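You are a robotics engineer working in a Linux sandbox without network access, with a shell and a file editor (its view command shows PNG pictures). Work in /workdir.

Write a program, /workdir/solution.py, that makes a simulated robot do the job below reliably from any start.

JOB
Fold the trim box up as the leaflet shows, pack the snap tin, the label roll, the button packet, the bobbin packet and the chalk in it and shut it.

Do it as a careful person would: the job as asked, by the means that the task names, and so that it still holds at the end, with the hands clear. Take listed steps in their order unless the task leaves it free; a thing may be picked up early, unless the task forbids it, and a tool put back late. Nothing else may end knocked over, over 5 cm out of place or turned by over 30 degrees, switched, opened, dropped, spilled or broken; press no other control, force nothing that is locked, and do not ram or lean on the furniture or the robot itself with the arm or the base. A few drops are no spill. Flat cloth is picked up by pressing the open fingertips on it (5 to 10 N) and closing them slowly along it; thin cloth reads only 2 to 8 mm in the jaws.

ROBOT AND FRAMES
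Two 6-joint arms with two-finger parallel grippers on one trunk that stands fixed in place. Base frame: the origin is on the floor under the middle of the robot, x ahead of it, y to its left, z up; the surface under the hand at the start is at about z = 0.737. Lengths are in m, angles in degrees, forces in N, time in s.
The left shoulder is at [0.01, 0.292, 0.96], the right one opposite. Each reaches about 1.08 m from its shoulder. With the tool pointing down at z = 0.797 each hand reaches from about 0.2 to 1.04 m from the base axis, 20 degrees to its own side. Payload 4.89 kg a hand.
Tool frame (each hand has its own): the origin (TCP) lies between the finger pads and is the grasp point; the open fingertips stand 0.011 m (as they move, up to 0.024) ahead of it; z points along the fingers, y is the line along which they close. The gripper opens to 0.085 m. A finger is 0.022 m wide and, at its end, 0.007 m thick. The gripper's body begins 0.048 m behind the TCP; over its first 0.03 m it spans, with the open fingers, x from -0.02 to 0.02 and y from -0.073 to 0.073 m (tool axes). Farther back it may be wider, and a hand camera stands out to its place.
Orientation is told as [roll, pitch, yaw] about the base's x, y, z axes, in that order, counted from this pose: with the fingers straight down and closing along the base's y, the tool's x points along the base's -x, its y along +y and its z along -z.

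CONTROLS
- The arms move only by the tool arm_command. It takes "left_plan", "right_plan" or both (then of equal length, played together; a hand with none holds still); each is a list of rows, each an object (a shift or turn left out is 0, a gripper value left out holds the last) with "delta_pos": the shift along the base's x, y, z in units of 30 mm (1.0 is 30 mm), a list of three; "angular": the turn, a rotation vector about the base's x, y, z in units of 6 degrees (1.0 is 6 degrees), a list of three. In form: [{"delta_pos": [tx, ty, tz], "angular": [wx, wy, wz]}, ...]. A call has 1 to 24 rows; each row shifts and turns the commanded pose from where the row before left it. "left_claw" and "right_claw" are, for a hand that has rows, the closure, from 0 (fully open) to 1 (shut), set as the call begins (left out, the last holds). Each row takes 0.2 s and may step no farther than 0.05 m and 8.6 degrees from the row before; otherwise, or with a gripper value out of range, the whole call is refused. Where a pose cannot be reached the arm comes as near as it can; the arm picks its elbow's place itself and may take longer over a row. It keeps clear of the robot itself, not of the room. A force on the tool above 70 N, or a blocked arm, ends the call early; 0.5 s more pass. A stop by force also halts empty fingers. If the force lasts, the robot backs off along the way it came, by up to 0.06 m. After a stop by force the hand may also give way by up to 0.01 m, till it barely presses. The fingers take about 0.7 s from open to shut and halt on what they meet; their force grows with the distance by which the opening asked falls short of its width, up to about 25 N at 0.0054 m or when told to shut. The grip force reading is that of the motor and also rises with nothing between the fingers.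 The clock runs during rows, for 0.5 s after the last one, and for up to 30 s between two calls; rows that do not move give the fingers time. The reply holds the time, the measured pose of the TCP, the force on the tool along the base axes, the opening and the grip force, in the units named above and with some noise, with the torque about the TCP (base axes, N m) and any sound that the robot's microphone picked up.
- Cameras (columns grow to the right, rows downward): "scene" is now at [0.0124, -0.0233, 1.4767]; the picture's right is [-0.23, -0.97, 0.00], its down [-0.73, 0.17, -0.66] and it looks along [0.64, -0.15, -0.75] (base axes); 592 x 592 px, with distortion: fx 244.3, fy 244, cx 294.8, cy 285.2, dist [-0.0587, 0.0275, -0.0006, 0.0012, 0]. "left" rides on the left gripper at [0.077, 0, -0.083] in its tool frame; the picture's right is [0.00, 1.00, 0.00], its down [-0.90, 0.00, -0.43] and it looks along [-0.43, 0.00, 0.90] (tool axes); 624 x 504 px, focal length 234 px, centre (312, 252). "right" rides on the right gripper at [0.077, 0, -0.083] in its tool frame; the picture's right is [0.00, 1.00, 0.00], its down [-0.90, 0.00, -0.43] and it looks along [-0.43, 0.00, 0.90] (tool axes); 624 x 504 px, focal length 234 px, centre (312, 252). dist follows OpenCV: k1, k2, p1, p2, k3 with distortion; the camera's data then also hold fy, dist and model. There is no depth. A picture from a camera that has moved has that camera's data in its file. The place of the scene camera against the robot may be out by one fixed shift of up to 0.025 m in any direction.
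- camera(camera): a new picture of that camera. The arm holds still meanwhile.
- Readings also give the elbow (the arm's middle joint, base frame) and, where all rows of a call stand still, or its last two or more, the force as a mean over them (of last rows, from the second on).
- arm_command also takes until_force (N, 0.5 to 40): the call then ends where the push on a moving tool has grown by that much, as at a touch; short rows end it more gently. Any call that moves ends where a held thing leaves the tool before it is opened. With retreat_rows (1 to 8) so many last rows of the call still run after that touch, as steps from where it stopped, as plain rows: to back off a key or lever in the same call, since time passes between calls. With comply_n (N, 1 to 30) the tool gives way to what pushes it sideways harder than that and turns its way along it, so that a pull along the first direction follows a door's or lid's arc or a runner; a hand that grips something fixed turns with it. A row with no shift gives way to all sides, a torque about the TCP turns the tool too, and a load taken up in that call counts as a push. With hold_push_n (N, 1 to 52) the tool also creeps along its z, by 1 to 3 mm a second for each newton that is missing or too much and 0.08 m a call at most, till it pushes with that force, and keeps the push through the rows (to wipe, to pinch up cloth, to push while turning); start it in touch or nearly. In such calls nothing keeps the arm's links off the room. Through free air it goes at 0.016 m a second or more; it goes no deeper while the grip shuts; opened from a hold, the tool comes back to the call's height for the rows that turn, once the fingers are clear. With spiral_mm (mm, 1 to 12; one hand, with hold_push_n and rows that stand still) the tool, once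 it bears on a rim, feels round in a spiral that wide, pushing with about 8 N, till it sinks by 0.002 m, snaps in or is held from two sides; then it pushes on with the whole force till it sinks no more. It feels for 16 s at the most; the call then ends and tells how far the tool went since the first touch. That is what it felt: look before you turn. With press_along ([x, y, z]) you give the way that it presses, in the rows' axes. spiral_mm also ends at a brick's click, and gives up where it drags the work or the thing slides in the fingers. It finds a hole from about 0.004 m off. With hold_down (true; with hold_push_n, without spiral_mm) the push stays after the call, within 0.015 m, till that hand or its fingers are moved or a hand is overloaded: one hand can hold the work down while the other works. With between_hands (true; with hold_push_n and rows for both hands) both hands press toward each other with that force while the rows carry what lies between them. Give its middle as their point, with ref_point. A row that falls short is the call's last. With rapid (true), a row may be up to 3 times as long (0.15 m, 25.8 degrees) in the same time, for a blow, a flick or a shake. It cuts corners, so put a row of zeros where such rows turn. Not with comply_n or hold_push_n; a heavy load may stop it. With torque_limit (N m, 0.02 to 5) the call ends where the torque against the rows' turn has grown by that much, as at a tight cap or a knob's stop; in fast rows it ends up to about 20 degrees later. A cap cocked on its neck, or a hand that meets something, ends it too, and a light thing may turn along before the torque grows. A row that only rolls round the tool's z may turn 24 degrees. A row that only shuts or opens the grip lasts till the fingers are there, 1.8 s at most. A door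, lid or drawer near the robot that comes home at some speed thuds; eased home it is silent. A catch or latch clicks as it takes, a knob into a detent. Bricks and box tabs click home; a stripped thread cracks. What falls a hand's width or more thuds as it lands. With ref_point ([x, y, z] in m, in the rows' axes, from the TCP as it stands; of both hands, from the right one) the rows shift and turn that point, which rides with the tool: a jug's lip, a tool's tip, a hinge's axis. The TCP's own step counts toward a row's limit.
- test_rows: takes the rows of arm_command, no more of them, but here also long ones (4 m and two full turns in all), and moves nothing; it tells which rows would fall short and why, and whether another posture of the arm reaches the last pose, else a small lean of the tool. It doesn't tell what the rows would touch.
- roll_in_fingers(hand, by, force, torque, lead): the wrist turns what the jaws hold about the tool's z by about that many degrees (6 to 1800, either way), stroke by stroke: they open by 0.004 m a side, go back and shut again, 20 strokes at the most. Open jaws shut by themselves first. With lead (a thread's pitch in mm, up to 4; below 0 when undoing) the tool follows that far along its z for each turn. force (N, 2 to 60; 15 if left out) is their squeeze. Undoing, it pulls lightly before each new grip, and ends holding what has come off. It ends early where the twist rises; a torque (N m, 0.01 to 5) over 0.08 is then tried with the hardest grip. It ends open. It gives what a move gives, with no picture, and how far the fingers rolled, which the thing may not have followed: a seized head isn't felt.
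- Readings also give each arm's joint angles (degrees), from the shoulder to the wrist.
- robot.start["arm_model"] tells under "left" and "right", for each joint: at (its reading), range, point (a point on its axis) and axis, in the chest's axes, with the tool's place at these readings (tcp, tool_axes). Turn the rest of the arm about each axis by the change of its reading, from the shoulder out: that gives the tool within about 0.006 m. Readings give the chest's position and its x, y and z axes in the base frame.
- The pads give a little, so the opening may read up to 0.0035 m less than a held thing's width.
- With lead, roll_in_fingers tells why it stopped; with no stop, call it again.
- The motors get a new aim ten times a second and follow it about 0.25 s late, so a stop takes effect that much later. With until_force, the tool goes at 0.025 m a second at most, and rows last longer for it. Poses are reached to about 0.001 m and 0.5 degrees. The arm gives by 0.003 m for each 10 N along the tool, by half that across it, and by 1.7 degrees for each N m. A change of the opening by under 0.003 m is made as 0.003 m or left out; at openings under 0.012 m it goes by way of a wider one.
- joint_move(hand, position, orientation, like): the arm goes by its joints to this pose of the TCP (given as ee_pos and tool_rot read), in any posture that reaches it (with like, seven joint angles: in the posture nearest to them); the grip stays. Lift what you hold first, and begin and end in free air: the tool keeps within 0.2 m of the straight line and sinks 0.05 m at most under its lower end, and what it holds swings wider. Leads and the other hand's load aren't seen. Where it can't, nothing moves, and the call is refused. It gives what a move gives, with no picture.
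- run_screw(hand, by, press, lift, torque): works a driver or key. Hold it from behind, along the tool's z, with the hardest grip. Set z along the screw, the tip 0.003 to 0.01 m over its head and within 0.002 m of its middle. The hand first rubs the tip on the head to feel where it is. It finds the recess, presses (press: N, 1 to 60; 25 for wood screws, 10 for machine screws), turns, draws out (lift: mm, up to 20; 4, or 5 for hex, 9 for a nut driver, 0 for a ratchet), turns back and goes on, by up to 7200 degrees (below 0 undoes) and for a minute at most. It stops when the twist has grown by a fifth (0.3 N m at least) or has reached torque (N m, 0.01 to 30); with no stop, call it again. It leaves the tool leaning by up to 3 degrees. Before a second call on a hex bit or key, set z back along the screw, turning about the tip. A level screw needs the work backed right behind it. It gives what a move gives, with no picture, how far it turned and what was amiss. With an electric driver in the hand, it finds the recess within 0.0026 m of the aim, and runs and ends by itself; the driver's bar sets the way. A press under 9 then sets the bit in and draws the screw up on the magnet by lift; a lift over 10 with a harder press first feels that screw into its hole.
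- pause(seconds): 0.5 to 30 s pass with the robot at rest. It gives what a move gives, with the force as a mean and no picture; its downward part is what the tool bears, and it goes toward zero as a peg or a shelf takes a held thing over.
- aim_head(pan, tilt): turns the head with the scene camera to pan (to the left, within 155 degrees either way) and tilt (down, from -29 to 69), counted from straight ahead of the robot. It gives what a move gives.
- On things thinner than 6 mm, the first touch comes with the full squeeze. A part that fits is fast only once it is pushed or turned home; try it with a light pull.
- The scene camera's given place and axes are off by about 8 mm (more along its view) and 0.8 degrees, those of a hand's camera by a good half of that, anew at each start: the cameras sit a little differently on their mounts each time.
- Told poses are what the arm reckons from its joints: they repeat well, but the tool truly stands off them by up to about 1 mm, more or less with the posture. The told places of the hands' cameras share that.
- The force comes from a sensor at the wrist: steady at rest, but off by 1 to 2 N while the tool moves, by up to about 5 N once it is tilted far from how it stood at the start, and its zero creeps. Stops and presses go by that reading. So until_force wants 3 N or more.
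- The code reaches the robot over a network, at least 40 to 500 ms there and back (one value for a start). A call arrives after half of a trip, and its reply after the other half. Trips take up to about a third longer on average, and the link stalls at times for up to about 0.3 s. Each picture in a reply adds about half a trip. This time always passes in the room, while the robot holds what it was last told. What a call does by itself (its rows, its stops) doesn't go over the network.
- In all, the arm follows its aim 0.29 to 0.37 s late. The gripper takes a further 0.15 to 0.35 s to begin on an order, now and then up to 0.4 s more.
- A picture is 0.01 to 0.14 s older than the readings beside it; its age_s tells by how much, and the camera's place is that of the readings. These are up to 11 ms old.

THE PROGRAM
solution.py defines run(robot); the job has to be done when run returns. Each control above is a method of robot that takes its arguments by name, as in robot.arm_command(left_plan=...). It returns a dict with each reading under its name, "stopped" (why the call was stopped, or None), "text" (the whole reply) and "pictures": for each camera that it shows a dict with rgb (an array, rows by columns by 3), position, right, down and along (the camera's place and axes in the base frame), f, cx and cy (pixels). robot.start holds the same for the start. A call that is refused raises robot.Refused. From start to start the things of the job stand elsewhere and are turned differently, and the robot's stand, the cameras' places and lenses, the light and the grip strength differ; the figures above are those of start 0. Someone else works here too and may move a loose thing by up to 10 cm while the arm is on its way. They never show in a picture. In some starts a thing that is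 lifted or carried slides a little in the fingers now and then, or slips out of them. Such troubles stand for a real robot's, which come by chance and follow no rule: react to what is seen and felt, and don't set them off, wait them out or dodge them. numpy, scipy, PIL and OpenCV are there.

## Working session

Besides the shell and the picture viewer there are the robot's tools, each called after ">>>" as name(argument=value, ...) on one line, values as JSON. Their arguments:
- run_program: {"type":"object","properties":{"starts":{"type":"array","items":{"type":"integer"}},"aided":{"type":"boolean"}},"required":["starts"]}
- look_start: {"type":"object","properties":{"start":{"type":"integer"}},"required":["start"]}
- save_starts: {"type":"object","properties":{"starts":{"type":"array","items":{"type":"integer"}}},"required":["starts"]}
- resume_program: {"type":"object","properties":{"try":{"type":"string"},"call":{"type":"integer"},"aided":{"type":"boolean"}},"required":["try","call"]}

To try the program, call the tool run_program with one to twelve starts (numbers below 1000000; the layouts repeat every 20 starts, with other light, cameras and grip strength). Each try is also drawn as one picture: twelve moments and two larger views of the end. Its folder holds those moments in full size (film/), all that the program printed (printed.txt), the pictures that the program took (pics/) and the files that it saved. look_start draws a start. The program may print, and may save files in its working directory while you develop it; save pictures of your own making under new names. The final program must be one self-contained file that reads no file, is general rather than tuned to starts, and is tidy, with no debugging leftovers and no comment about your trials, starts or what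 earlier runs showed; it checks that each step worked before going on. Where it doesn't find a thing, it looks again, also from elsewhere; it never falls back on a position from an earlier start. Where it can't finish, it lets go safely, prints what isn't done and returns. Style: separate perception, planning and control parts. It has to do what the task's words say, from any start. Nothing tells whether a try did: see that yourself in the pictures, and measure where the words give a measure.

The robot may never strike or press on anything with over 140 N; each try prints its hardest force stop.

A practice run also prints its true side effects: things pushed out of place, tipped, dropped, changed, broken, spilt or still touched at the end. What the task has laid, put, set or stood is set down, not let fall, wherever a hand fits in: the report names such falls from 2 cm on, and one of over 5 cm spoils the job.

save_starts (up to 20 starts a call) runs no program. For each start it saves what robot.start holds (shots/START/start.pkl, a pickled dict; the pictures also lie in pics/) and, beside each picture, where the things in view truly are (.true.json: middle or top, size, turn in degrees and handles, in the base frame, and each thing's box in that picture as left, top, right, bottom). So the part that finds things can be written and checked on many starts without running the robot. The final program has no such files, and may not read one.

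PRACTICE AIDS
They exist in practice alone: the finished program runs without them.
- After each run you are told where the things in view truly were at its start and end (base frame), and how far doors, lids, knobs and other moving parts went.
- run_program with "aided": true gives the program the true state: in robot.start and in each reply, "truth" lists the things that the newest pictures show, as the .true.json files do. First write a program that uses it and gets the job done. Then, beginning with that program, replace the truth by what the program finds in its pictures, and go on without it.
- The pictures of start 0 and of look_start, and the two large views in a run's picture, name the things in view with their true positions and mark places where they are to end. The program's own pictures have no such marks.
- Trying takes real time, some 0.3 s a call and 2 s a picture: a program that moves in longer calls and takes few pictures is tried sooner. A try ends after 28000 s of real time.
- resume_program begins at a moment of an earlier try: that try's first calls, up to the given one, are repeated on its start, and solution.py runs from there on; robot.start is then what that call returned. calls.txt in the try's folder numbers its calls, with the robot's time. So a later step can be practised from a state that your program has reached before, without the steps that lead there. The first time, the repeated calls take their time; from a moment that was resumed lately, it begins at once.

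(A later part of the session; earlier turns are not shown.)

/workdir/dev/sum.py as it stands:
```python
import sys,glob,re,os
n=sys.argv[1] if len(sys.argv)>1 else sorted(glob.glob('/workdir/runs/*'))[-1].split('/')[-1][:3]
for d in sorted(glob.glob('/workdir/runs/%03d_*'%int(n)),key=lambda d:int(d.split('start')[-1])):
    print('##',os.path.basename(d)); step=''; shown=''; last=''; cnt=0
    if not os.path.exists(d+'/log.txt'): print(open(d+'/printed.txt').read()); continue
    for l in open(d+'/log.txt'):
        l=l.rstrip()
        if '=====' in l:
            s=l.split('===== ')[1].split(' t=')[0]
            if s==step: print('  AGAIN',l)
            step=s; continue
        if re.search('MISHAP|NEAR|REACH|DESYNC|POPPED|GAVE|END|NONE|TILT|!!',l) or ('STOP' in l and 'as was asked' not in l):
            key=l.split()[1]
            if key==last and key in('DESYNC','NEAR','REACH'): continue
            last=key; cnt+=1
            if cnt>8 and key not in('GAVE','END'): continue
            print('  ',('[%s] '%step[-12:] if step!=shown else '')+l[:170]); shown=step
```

>>> run_program(starts=[101,102,103,107,110,113,115,105], aided=true)

```text
start 101: the program ran to its end; ended at 1077 s after 569 calls; force stops 0; side effects: none; picture: runs/047_start101/film.png
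truly, at the start (base frame, m): trim box middle [0.811, -0.01, 0.732], turned 6.0 degrees; snap tin middle [0.791, -0.304, 0.74], turned -26.0 degrees; trim box inside top [0.811, -0.009, 0.734], turned 6.0 degrees; label roll middle [0.883, 0.436, 0.741], turned -41.0 degrees; button packet middle [0.896, -0.273, 0.741], turned 79.0 degrees; bobbin packet middle [0.99, -0.317, 0.741], turned -125.0 degrees; chalk middle [0.935, 0.339, 0.739], turned 171.0 degrees; trim box left lid wing middle [0.685, 0.198, 0.732], turned to 0.0 degrees (shut 90.0, open 0.0); trim box lid flap middle [0.78, 0.306, 0.732], turned to 0.0 degrees (shut 90.0, open 0.0); trim box lid middle [0.79, 0.205, 0.732], turned to 0.0 degrees (shut 90.0, open 0.0); trim box left back ear middle [0.685, 0.088, 0.732], turned to 0.0 degrees (shut 90.0, open 0.0); trim box back wall middle [0.8, 0.1, 0.732], turned to -0.0 degrees (shut 90.0, open 0.0); trim box right lid wing middle [0.895, 0.218, 0.732], turned to 0.0 degrees (shut 90.0, open 0.0); trim box right back ear middle [0.915, 0.111, 0.732], turned to 0.0 degrees (shut 90.0, open 0.0); trim box left front ear middle [0.707, -0.133, 0.732], turned to -0.0 degrees (shut 90.0, open 0.0); trim box left side middle [0.696, -0.022, 0.732], turned to 0.0 degrees (shut 90.0, open 0.0)
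truly, at the end (base frame, m): 
truly, parts that move: trim box left lid wing turns from 90 (shut) to 0 (open) degrees: 0 at the start, 0 to 157.3 on the way, 93.9 at the end; trim box lid flap turns from 90 (shut) to 0 (open) degrees: 0 at the start, 0 to 114.2 on the way, 86.8 at the end; trim box lid turns from 90 (shut) to 0 (open) degrees: 0 at the start, 0 to 93.3 on the way, 93.3 at the end; trim box left back ear turns from 90 (shut) to 0 (open) degrees: 0 at the start, -54.5 to 157 on the way, 89.5 at the end; trim box back wall turns from 90 (shut) to 0 (open) degrees: -0 at the start, -0.1 to 90.6 on the way, 89.1 at the end; trim box right lid wing turns from 90 (shut) to 0 (open) degrees: 0 at the start, 0 to 156.5 on the way, 93.4 at the end; trim box right back ear turns from 90 (shut) to 0 (open) degrees: 0 at the start, -59.2 to 156.9 on the way, 89.5 at the end; trim box left front ear turns from 90 (shut) to 0 (open) degrees: -0 at the start, -54.5 to 149.2 on the way, 89.6 at the end
Trying again: the fingers met something beside the chalk.
Trying again to shut the lid: the box is not where it was.
Trying again to shut the lid: the box is not where it was.
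Trying again to shut the lid: the box is not where it was.
Trying again to shut the lid: the box is not where it was.
Trying again to shut the lid: the box is not where it was.
Stopped: the step did not work in several tries. Not done: shut the lid.

start 102: the program ran to its end; ended at 512 s after 270 calls; force stops 0; side effects: none; picture: runs/047_start102/film.png
truly, at the start (base frame, m): trim box middle [0.584, -0.109, 0.737], turned -20.0 degrees; snap tin middle [0.495, -0.381, 0.745], turned 94.0 degrees; trim box inside top [0.584, -0.107, 0.738], turned -20.0 degrees; label roll middle [0.668, 0.364, 0.745], turned -176.0 degrees; button packet middle [0.407, -0.339, 0.745], turned -57.0 degrees; bobbin packet middle [0.788, -0.352, 0.746], turned -9.0 degrees; chalk middle [0.895, 0.278, 0.744], turned 126.0 degrees; trim box inner wall middle [0.527, -0.264, 0.737], turned to 0.0 degrees (shut 90.0, open 0.0); trim box wall top middle [0.537, -0.239, 0.737], turned to -0.0 degrees (shut 90.0, open 0.0); trim box right front ear middle [0.654, -0.254, 0.737], turned to -0.0 degrees (shut 90.0, open 0.0); trim box front wall middle [0.546, -0.213, 0.737], turned to -0.0 degrees (shut 90.0, open 0.0); trim box left lid wing middle [0.559, 0.133, 0.737], turned to 0.0 degrees (shut 90.0, open 0.0); trim box left back ear middle [0.513, 0.034, 0.737], turned to 0.0 degrees (shut 90.0, open 0.0); trim box lid middle [0.657, 0.095, 0.737], turned to 0.0 degrees (shut 90.0, open 0.0); trim box left front ear middle [0.437, -0.175, 0.737], turned to -0.0 degrees (shut 90.0, open 0.0); trim box lid flap middle [0.692, 0.189, 0.737], turned to 0.0 degrees (shut 90.0, open 0.0)
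truly, at the end (base frame, m): trim box middle [0.605, -0.093, 0.737], turned -1.0 degrees; snap tin middle [0.495, -0.381, 0.745], turned 94.0 degrees; trim box inside top [0.605, -0.091, 0.739], turned -1.0 degrees; label roll middle [0.668, 0.364, 0.745], turned -176.0 degrees; button packet middle [0.407, -0.339, 0.745], turned -57.0 degrees; bobbin packet middle [0.788, -0.352, 0.746], turned -9.0 degrees; chalk middle [0.895, 0.278, 0.744], turned 126.0 degrees; trim box inner wall middle [0.603, -0.197, 0.794], turned to 39.3 degrees (shut 90.0, open 0.0); trim box wall top middle [0.603, -0.214, 0.774], turned to 51.9 degrees (shut 90.0, open 0.0); trim box left front ear middle [0.541, -0.177, 0.761], turned to 86.0 degrees (shut 90.0, open 0.0)
truly, parts that move: trim box inner wall turns from 90 (shut) to 0 (open) degrees: 0 at the start, -1 to 71.7 on the way, 39.3 at the end; trim box wall top turns from 90 (shut) to 0 (open) degrees: -0 at the start, -0.1 to 94.4 on the way, 51.9 at the end; trim box right front ear turns from 90 (shut) to 0 (open) degrees: -0 at the start, -40.9 to 148.3 on the way, 85.2 at the end; trim box front wall turns from 90 (shut) to 0 (open) degrees: -0 at the start, -0 to 80.1 on the way, 43.8 at the end; trim box left lid wing turns from 90 (shut) to 0 (open) degrees: 0 at the start, 0 to 0.1 on the way, 0.1 at the end; trim box left back ear turns from 90 (shut) to 0 (open) degrees: 0 at the start, -45.5 to 0 on the way, -22.5 at the end; trim box lid turns from 90 (shut) to 0 (open) degrees: 0 at the start, -0.1 to 0 on the way, 0 at the end; trim box left front ear turns from 90 (shut) to 0 (open) degrees: -0 at the start, -45.6 to 147.9 on the way, 86 at the end
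Trying again to roll the front wall over and lock it: the inner wall does not bend down.
Trying again to roll the front wall over and lock it: the inner wall does not bend down.
Trying again to roll the front wall over and lock it: the inner wall does not bend down.
Trying again to roll the front wall over and lock it: the box is not where it was.
Stopped: the box was lost from view. Not done: roll the front wall over and lock it; fold in the back ears; fold up the lid's wings; fold up the lid's flap; raise the back wall; pack the things; shut the lid.

start 103: the program ran to its end; ended at 1026 s after 561 calls; force stops 0; side effects: none; picture: runs/047_start103/film.png
truly, at the start (base frame, m): trim box middle [0.746, 0.084, 0.739], turned 16.0 degrees; snap tin middle [0.662, -0.219, 0.747], turned -177.0 degrees; trim box inside top [0.745, 0.086, 0.741], turned 16.0 degrees; label roll middle [0.99, 0.494, 0.748], turned 82.0 degrees; button packet middle [0.737, -0.271, 0.748], turned -180.0 degrees; bobbin packet middle [0.884, -0.197, 0.748], turned -143.0 degrees; chalk middle [0.773, 0.522, 0.746], turned -161.0 degrees; trim box left lid wing middle [0.583, 0.265, 0.739], turned to 0.0 degrees (shut 90.0, open 0.0); trim box lid middle [0.685, 0.292, 0.739], turned to 0.0 degrees (shut 90.0, open 0.0); trim box left back ear middle [0.604, 0.158, 0.739], turned to 0.0 degrees (shut 90.0, open 0.0); trim box lid flap middle [0.656, 0.389, 0.739], turned to 0.0 degrees (shut 90.0, open 0.0); trim box left front ear middle [0.666, -0.056, 0.739], turned to -0.0 degrees (shut 90.0, open 0.0); trim box back wall middle [0.714, 0.191, 0.739], turned to -0.0 degrees (shut 90.0, open 0.0); trim box right lid wing middle [0.785, 0.324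, 0.739], turned to 0.0 degrees (shut 90.0, open 0.0); trim box left side middle [0.635, 0.052, 0.739], turned to 0.0 degrees (shut 90.0, open 0.0); trim box right back ear middle [0.825, 0.222, 0.739], turned to 0.0 degrees (shut 90.0, open 0.0)
truly, at the end (base frame, m): 
truly, parts that move: trim box left lid wing turns from 90 (shut) to 0 (open) degrees: 0 at the start, 0 to 155.1 on the way, 92.5 at the end; trim box lid turns from 90 (shut) to 0 (open) degrees: 0 at the start, -0.4 to 93.8 on the way, 93.8 at the end; trim box left back ear turns from 90 (shut) to 0 (open) degrees: 0 at the start, -52.4 to 157.4 on the way, 89.5 at the end; trim box lid flap turns from 90 (shut) to 0 (open) degrees: 0 at the start, 0 to 116.9 on the way, 86.1 at the end; trim box left front ear turns from 90 (shut) to 0 (open) degrees: -0 at the start, -52.4 to 149.9 on the way, 89.6 at the end; trim box back wall turns from 90 (shut) to 0 (open) degrees: -0 at the start, -0.1 to 90.6 on the way, 88.6 at the end; trim box right lid wing turns from 90 (shut) to 0 (open) degrees: 0 at the start, 0 to 157.6 on the way, 94.1 at the end; trim box left side turns from 90 (shut) to 0 (open) degrees: 0 at the start, 0 to 152.8 on the way, 89.9 at the end
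Trying again to shut the lid: the box is not where it was.
Trying again to shut the lid: the box is not where it was.
Trying again to shut the lid: the box is not where it was.
Trying again to shut the lid: the box is not where it was.
Trying again to shut the lid: the box is not where it was.
Stopped: the step did not work in several tries. Not done: shut the lid.

start 107: the program ran to its end; ended at 941 s after 564 calls; force stops 0; side effects: none; picture: runs/047_start107/film.png
truly, at the start (base frame, m): trim box middle [0.639, 0.172, 0.741], turned -155.0 degrees; snap tin middle [0.957, -0.143, 0.749], turned -52.0 degrees; trim box inside top [0.64, 0.171, 0.742], turned -155.0 degrees; label roll middle [0.519, 0.433, 0.749], turned -126.0 degrees; button packet middle [0.873, -0.2, 0.749], turned 67.0 degrees; bobbin packet middle [0.735, -0.334, 0.75], turned -171.0 degrees; chalk middle [0.658, 0.469, 0.748], turned 10.0 degrees; trim box inner wall middle [0.57, 0.323, 0.741], turned to 0.0 degrees (shut 90.0, open 0.0); trim box wall top middle [0.582, 0.298, 0.741], turned to -0.0 degrees (shut 90.0, open 0.0); trim box left front ear middle [0.697, 0.323, 0.741], turned to -0.0 degrees (shut 90.0, open 0.0); trim box front wall middle [0.593, 0.273, 0.741], turned to -0.0 degrees (shut 90.0, open 0.0); trim box left side middle [0.744, 0.22, 0.741], turned to 0.0 degrees (shut 90.0, open 0.0); trim box right front ear middle [0.487, 0.227, 0.741], turned to -0.0 degrees (shut 90.0, open 0.0); trim box right side middle [0.534, 0.124, 0.741], turned to 0.0 degrees (shut 90.0, open 0.0); trim box left back ear middle [0.79, 0.12, 0.741], turned to 0.0 degrees (shut 90.0, open 0.0); trim box back wall middle [0.685, 0.072, 0.741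], turned to -0.0 degrees (shut 90.0, open 0.0)
truly, at the end (base frame, m): 
truly, parts that move: trim box inner wall turns from 90 (shut) to 0 (open) degrees: 0 at the start, -1 to 109 on the way, 87.7 at the end; trim box wall top turns from 90 (shut) to 0 (open) degrees: -0 at the start, -0.1 to 98.2 on the way, 91.5 at the end; trim box left front ear turns from 90 (shut) to 0 (open) degrees: -0 at the start, -56.9 to 150.1 on the way, 89.6 at the end; trim box front wall turns from 90 (shut) to 0 (open) degrees: -0 at the start, -0 to 89.9 on the way, 89.4 at the end; trim box left side turns from 90 (shut) to 0 (open) degrees: 0 at the start, 0 to 154.1 on the way, 89.4 at the end; trim box right front ear turns from 90 (shut) to 0 (open) degrees: -0 at the start, -56.3 to 148.6 on the way, 89.6 at the end; trim box right side turns from 90 (shut) to 0 (open) degrees: 0 at the start, 0 to 153.9 on the way, 89.4 at the end; trim box left back ear turns from 90 (shut) to 0 (open) degrees: 0 at the start, -56.8 to 156.1 on the way, 89.6 at the end
Trying again to shut the lid: the box is not where it was.
Trying again to shut the lid: the box is not where it was.
Trying again to shut the lid: the box is not where it was.
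Trying again to shut the lid: the box is not where it was.
Trying again to shut the lid: the box is not where it was.
Stopped: the step did not work in several tries. Not done: shut the lid.

start 110: the program ran to its end; ended at 992 s after 592 calls; force stops 0; side effects: none; picture: runs/047_start110/film.png
truly, at the start (base frame, m): trim box middle [0.623, 0.198, 0.734], turned 174.0 degrees; snap tin middle [0.839, -0.234, 0.742], turned -1.0 degrees; trim box inside top [0.623, 0.196, 0.736], turned 174.0 degrees; label roll middle [0.611, 0.542, 0.743], turned 78.0 degrees; button packet middle [0.762, -0.264, 0.743], turned -56.0 degrees; bobbin packet middle [0.526, -0.207, 0.743], turned 146.0 degrees; chalk middle [0.489, 0.429, 0.741], turned -63.0 degrees; trim box lid flap middle [0.592, -0.118, 0.734], turned to 0.0 degrees (shut 90.0, open 0.0); trim box right front ear middle [0.519, 0.321, 0.734], turned to -0.0 degrees (shut 90.0, open 0.0); trim box inner wall middle [0.639, 0.362, 0.734], turned to 0.0 degrees (shut 90.0, open 0.0); trim box wall top middle [0.637, 0.335, 0.734], turned to -0.0 degrees (shut 90.0, open 0.0); trim box front wall middle [0.634, 0.308, 0.734], turned to -0.0 degrees (shut 90.0, open 0.0); trim box left lid wing middle [0.706, -0.031, 0.734], turned to 0.0 degrees (shut 90.0, open 0.0); trim box lid middle [0.602, -0.017, 0.734], turned to 0.0 degrees (shut 90.0, open 0.0); trim box right side middle [0.508, 0.209, 0.734], turned to 0.0 degrees (shut 90.0, open 0.0); trim box left front ear middle [0.749, 0.298, 0.734], turned to -0.0 degrees (shut 90.0, open 0.0)
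truly, at the end (base frame, m): 
truly, parts that move: trim box lid flap turns from 90 (shut) to 0 (open) degrees: 0 at the start, 0 to 116.1 on the way, 87.6 at the end; trim box right front ear turns from 90 (shut) to 0 (open) degrees: -0 at the start, -54.2 to 148.1 on the way, 89.6 at the end; trim box inner wall turns from 90 (shut) to 0 (open) degrees: 0 at the start, -1 to 109.5 on the way, 89.8 at the end; trim box wall top turns from 90 (shut) to 0 (open) degrees: -0 at the start, -0.1 to 94.1 on the way, 89.3 at the end; trim box front wall turns from 90 (shut) to 0 (open) degrees: -0 at the start, -0 to 89.9 on the way, 89.4 at the end; trim box left lid wing turns from 90 (shut) to 0 (open) degrees: 0 at the start, 0 to 156.3 on the way, 93.2 at the end; trim box lid turns from 90 (shut) to 0 (open) degrees: 0 at the start, 0 to 92.6 on the way, 92.6 at the end; trim box right side turns from 90 (shut) to 0 (open) degrees: 0 at the start, 0 to 153.3 on the way, 89.4 at the end
Trying again to shut the lid: the box is not where it was.
Trying again to shut the lid: the box is not where it was.
Trying again to shut the lid: the box is not where it was.
Trying again to shut the lid: the box is not where it was.
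Trying again to shut the lid: the box is not where it was.
Stopped: the step did not work in several tries. Not done: shut the lid.

start 113: the program ran to its end; ended at 952 s after 563 calls; force stops 0; side effects: none; picture: runs/047_start113/film.png
truly, at the start (base frame, m): trim box middle [0.837, 0.064, 0.742], turned 180.0 degrees; snap tin middle [0.715, -0.384, 0.75], turned 55.0 degrees; trim box inside top [0.837, 0.063, 0.743], turned 180.0 degrees; label roll middle [0.783, 0.359, 0.75], turned -140.0 degrees; button packet middle [0.844, -0.384, 0.75], turned -141.0 degrees; bobbin packet middle [0.622, -0.471, 0.751], turned 2.0 degrees; chalk middle [0.671, 0.259, 0.749], turned 54.0 degrees; trim box right front ear middle [0.722, 0.177, 0.742], turned to -0.0 degrees (shut 90.0, open 0.0); trim box right side middle [0.721, 0.064, 0.742], turned to 0.0 degrees (shut 90.0, open 0.0); trim box inner wall middle [0.837, 0.229, 0.742], turned to 0.0 degrees (shut 90.0, open 0.0); trim box wall top middle [0.837, 0.202, 0.742], turned to -0.0 degrees (shut 90.0, open 0.0); trim box front wall middle [0.837, 0.175, 0.742], turned to -0.0 degrees (shut 90.0, open 0.0); trim box right lid wing middle [0.731, -0.155, 0.742], turned to 0.0 degrees (shut 90.0, open 0.0); trim box lid flap middle [0.836, -0.253, 0.742], turned to 0.0 degrees (shut 90.0, open 0.0); trim box right back ear middle [0.721, -0.046, 0.742], turned to 0.0 degrees (shut 90.0, open 0.0)
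truly, at the end (base frame, m): 
truly, parts that move: trim box right front ear turns from 90 (shut) to 0 (open) degrees: -0 at the start, -58.3 to 150.3 on the way, 89.6 at the end; trim box right side turns from 90 (shut) to 0 (open) degrees: 0 at the start, 0 to 154.5 on the way, 89.4 at the end; trim box inner wall turns from 90 (shut) to 0 (open) degrees: 0 at the start, -1 to 109.7 on the way, 89.6 at the end; trim box wall top turns from 90 (shut) to 0 (open) degrees: -0 at the start, -0.1 to 94.6 on the way, 89.5 at the end; trim box front wall turns from 90 (shut) to 0 (open) degrees: -0 at the start, -0 to 90 on the way, 89.4 at the end; trim box right lid wing turns from 90 (shut) to 0 (open) degrees: 0 at the start, 0 to 157.6 on the way, 94 at the end; trim box lid flap turns from 90 (shut) to 0 (open) degrees: 0 at the start, 0 to 117 on the way, 87.5 at the end; trim box right back ear turns from 90 (shut) to 0 (open) degrees: 0 at the start, -58.2 to 157.1 on the way, 89.6 at the end
Trying again: the label roll is not in the fingers.
Trying again to shut the lid: the box is not where it was.
Trying again to shut the lid: the box is not where it was.
Trying again to shut the lid: the box is not where it was.
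Trying again to shut the lid: the box is not where it was.
Trying again to shut the lid: the box is not where it was.
Stopped: the step did not work in several tries. Not done: shut the lid.

start 115: the program ran to its end; ended at 1056 s after 588 calls; force stops 0; side effects: none; picture: runs/047_start115/film.png
truly, at the start (base frame, m): trim box middle [0.746, 0.106, 0.734], turned 172.0 degrees; snap tin middle [1.056, -0.324, 0.742], turned -14.0 degrees; trim box inside top [0.746, 0.104, 0.735], turned 172.0 degrees; label roll middle [0.702, 0.375, 0.742], turned 109.0 degrees; button packet middle [0.89, -0.279, 0.742], turned 1.0 degrees; bobbin packet middle [0.971, -0.13, 0.743], turned -168.0 degrees; chalk middle [0.967, 0.018, 0.741], turned -156.0 degrees; trim box right front ear middle [0.647, 0.234, 0.734], turned to -0.0 degrees (shut 90.0, open 0.0); trim box lid flap middle [0.701, -0.208, 0.734], turned to 0.0 degrees (shut 90.0, open 0.0); trim box right side middle [0.631, 0.122, 0.734], turned to 0.0 degrees (shut 90.0, open 0.0); trim box right lid wing middle [0.61, -0.096, 0.734], turned to 0.0 degrees (shut 90.0, open 0.0); trim box lid middle [0.715, -0.108, 0.734], turned to 0.0 degrees (shut 90.0, open 0.0); trim box front wall middle [0.761, 0.216, 0.734], turned to -0.0 degrees (shut 90.0, open 0.0); trim box wall top middle [0.765, 0.243, 0.734], turned to -0.0 degrees (shut 90.0, open 0.0); trim box right back ear middle [0.616, 0.013, 0.734], turned to 0.0 degrees (shut 90.0, open 0.0); trim box inner wall middle [0.769, 0.27, 0.734], turned to 0.0 degrees (shut 90.0, open 0.0)
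truly, at the end (base frame, m): 
truly, parts that move: trim box right front ear turns from 90 (shut) to 0 (open) degrees: -0 at the start, -54.2 to 150.2 on the way, 89.6 at the end; trim box lid flap turns from 90 (shut) to 0 (open) degrees: 0 at the start, 0 to 117.4 on the way, 84.9 at the end; trim box right side turns from 90 (shut) to 0 (open) degrees: 0 at the start, 0 to 153.3 on the way, 89.6 at the end; trim box right lid wing turns from 90 (shut) to 0 (open) degrees: 0 at the start, 0 to 156.7 on the way, 92.8 at the end; trim box lid turns from 90 (shut) to 0 (open) degrees: 0 at the start, 0 to 94.8 on the way, 94.8 at the end; trim box front wall turns from 90 (shut) to 0 (open) degrees: -0 at the start, -0 to 89.9 on the way, 89.4 at the end; trim box wall top turns from 90 (shut) to 0 (open) degrees: -0 at the start, -0.1 to 93.9 on the way, 89.6 at the end; trim box right back ear turns from 90 (shut) to 0 (open) degrees: 0 at the start, -54.1 to 157.4 on the way, 89.4 at the end
Trying again to shut the lid: the box is not where it was.
Trying again to shut the lid: the box is not where it was.
Trying again to shut the lid: the box is not where it was.
Trying again to shut the lid: the box is not where it was.
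Trying again to shut the lid: the box is not where it was.
Stopped: the step did not work in several tries. Not done: shut the lid.

start 105: the program ran to its end; ended at 977 s after 573 calls; force stops 0; side effects: none; picture: runs/047_start105/film.png
truly, at the start (base frame, m): trim box middle [0.683, 0.009, 0.745], turned 9.0 degrees; snap tin middle [0.654, -0.256, 0.753], turned 71.0 degrees; trim box inside top [0.683, 0.011, 0.747], turned 9.0 degrees; label roll middle [0.554, 0.38, 0.754], turned 65.0 degrees; button packet middle [0.548, -0.209, 0.754], turned 149.0 degrees; bobbin packet middle [0.834, -0.306, 0.754], turned 7.0 degrees; chalk middle [0.791, 0.458, 0.752], turned 22.0 degrees; trim box inner wall middle [0.71, -0.154, 0.745], turned to 0.0 degrees (shut 90.0, open 0.0); trim box wall top middle [0.706, -0.127, 0.745], turned to -0.0 degrees (shut 90.0, open 0.0); trim box left front ear middle [0.587, -0.121, 0.745], turned to -0.0 degrees (shut 90.0, open 0.0); trim box front wall middle [0.701, -0.1, 0.745], turned to -0.0 degrees (shut 90.0, open 0.0); trim box left lid wing middle [0.542, 0.208, 0.745], turned to 0.0 degrees (shut 90.0, open 0.0); trim box left back ear middle [0.551, 0.099, 0.745], turned to 0.0 degrees (shut 90.0, open 0.0); trim box lid middle [0.647, 0.222, 0.745], turned to 0.0 degrees (shut 90.0, open 0.0); trim box left side middle [0.569, -0.01, 0.745], turned to 0.0 degrees (shut 90.0, open 0.0); trim box right front ear middle [0.815, -0.083, 0.745], turned to -0.0 degrees (shut 90.0, open 0.0)
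truly, at the end (base frame, m): 
truly, parts that move: trim box inner wall turns from 90 (shut) to 0 (open) degrees: 0 at the start, -1 to 108.8 on the way, 88.4 at the end; trim box wall top turns from 90 (shut) to 0 (open) degrees: -0 at the start, -0.1 to 97.4 on the way, 90.8 at the end; trim box left front ear turns from 90 (shut) to 0 (open) degrees: -0 at the start, -58.3 to 149.4 on the way, 89.6 at the end; trim box front wall turns from 90 (shut) to 0 (open) degrees: -0 at the start, -0 to 89.9 on the way, 89.4 at the end; trim box left lid wing turns from 90 (shut) to 0 (open) degrees: 0 at the start, 0 to 158 on the way, 94.3 at the end; trim box left back ear turns from 90 (shut) to 0 (open) degrees: 0 at the start, -58.3 to 157.6 on the way, 89.5 at the end; trim box lid turns from 90 (shut) to 0 (open) degrees: 0 at the start, 0 to 93.6 on the way, 93.6 at the end; trim box left side turns from 90 (shut) to 0 (open) degrees: 0 at the start, 0 to 154.5 on the way, 89.5 at the end
Trying again: the label roll is not in the fingers.
Trying again to shut the lid: the box is not where it was.
Trying again to shut the lid: the box is not where it was.
Trying again to shut the lid: the box is not where it was.
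Trying again to shut the lid: the box is not where it was.
Trying again to shut the lid: the box is not where it was.
Stopped: the step did not work in several tries. Not done: shut the lid.
```

```bash
cd /workdir && python3 dev/sum.py
```

```text
## 047_start101
   [k the things] 401 MISHAP the fingers met something beside the chalk
   [shut the lid] 457 MISHAP the box is not where it was
  AGAIN 469 ===== shut the lid t=922
   481 MISHAP the box is not where it was
  AGAIN 493 ===== shut the lid t=957
   505 MISHAP the box is not where it was
  AGAIN 517 ===== shut the lid t=991
   529 MISHAP the box is not where it was
  AGAIN 541 ===== shut the lid t=1025
   553 MISHAP the box is not where it was
   565 GAVE UP the step did not work in several tries
   569 END t=1076 cpu=20
## 047_start102
   [ and lock it] 148 MISHAP the inner wall does not bend down
  AGAIN 168 ===== roll the front wall over and lock it t=319
   178 MISHAP the inner wall does not bend down
  AGAIN 191 ===== roll the front wall over and lock it t=361
   201 MISHAP the inner wall does not bend down
  AGAIN 221 ===== roll the front wall over and lock it t=418
   245 MISHAP the box is not where it was
   268 GAVE UP the box was lost from view
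   270 END t=512 cpu=14  iw=39 wt=52 lfe=86
## 047_start103
   [ and lock it] 138   POPPED at 46
   [k the things] 361    REACH 2
   [shut the lid] 449 MISHAP the box is not where it was
  AGAIN 461 ===== shut the lid t=878
   473 MISHAP the box is not where it was
  AGAIN 485 ===== shut the lid t=911
   497 MISHAP the box is not where it was
  AGAIN 509 ===== shut the lid t=944
   521 MISHAP the box is not where it was
  AGAIN 533 ===== shut the lid t=976
   545 MISHAP the box is not where it was
   557 GAVE UP the step did not work in several tries
   561 END t=1026 cpu=20
## 047_start105
   [k the things] 364 MISHAP the label roll is not in the fingers
   [shut the lid] 461 MISHAP the box is not where it was
  AGAIN 473 ===== shut the lid t=842
   485 MISHAP the box is not where it was
  AGAIN 497 ===== shut the lid t=872
   509 MISHAP the box is not where it was
  AGAIN 521 ===== shut the lid t=902
   533 MISHAP the box is not where it was
  AGAIN 545 ===== shut the lid t=932
   557 MISHAP the box is not where it was
   569 GAVE UP the step did not work in several tries
   573 END t=977 cpu=20
## 047_start107
   [shut the lid] 452 MISHAP the box is not where it was
  AGAIN 464 ===== shut the lid t=817
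   476 MISHAP the box is not where it was
  AGAIN 488 ===== shut the lid t=844
   500 MISHAP the box is not where it was
  AGAIN 512 ===== shut the lid t=871
   524 MISHAP the box is not where it was
  AGAIN 536 ===== shut the lid t=899
   548 MISHAP the box is not where it was
   560 GAVE UP the step did not work in several tries
   564 END t=941 cpu=20
## 047_start110
   [shut the lid] 480 MISHAP the box is not where it was
  AGAIN 492 ===== shut the lid t=863
   504 MISHAP the box is not where it was
  AGAIN 516 ===== shut the lid t=891
   528 MISHAP the box is not where it was
  AGAIN 540 ===== shut the lid t=920
   552 MISHAP the box is not where it was
  AGAIN 564 ===== shut the lid t=948
   576 MISHAP the box is not where it was
   588 GAVE UP the step did not work in several tries
   592 END t=992 cpu=20
## 047_start113
   [k the things] 352 MISHAP the label roll is not in the fingers
   [shut the lid] 451 MISHAP the box is not where it was
  AGAIN 463 ===== shut the lid t=822
   475 MISHAP the box is not where it was
  AGAIN 487 ===== shut the lid t=850
   499 MISHAP the box is not where it was
  AGAIN 511 ===== shut the lid t=879
   523 MISHAP the box is not where it was
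  AGAIN 535 ===== shut the lid t=908
   547 MISHAP the box is not where it was
   559 GAVE UP the step did not work in several tries
   563 END t=952 cpu=20
## 047_start115
   [shut the lid] 476 MISHAP the box is not where it was
  AGAIN 488 ===== shut the lid t=913
   500 MISHAP the box is not where it was
  AGAIN 512 ===== shut the lid t=944
   524 MISHAP the box is not where it was
  AGAIN 536 ===== shut the lid t=977
   548 MISHAP the box is not where it was
  AGAIN 560 ===== shut the lid t=1008
   572 MISHAP the box is not where it was
   584 GAVE UP the step did not work in several tries
   588 END t=1056 cpu=21
```

```bash
cd /workdir && wc -l src/*.py && ls runs | tail -20
```

```text
   79 src/1_base.py
  133 src/1b_models.py
  238 src/2_see.py
   93 src/2b_see.py
   28 src/2c_see.py
  206 src/3_plan.py
  166 src/4_control.py
  299 src/5_skills.py
  552 src/6_job.py
  117 src/dev.py
    0 src/devrun.py
 1911 total
043_start19
043_start7
044_start1
044_start10
044_start13
044_start15
044_start2
044_start3
044_start4
044_start7
045_start4
046_start7
047_start101
047_start102
047_start103
047_start105
047_start107
047_start110
047_start113
047_start115
```

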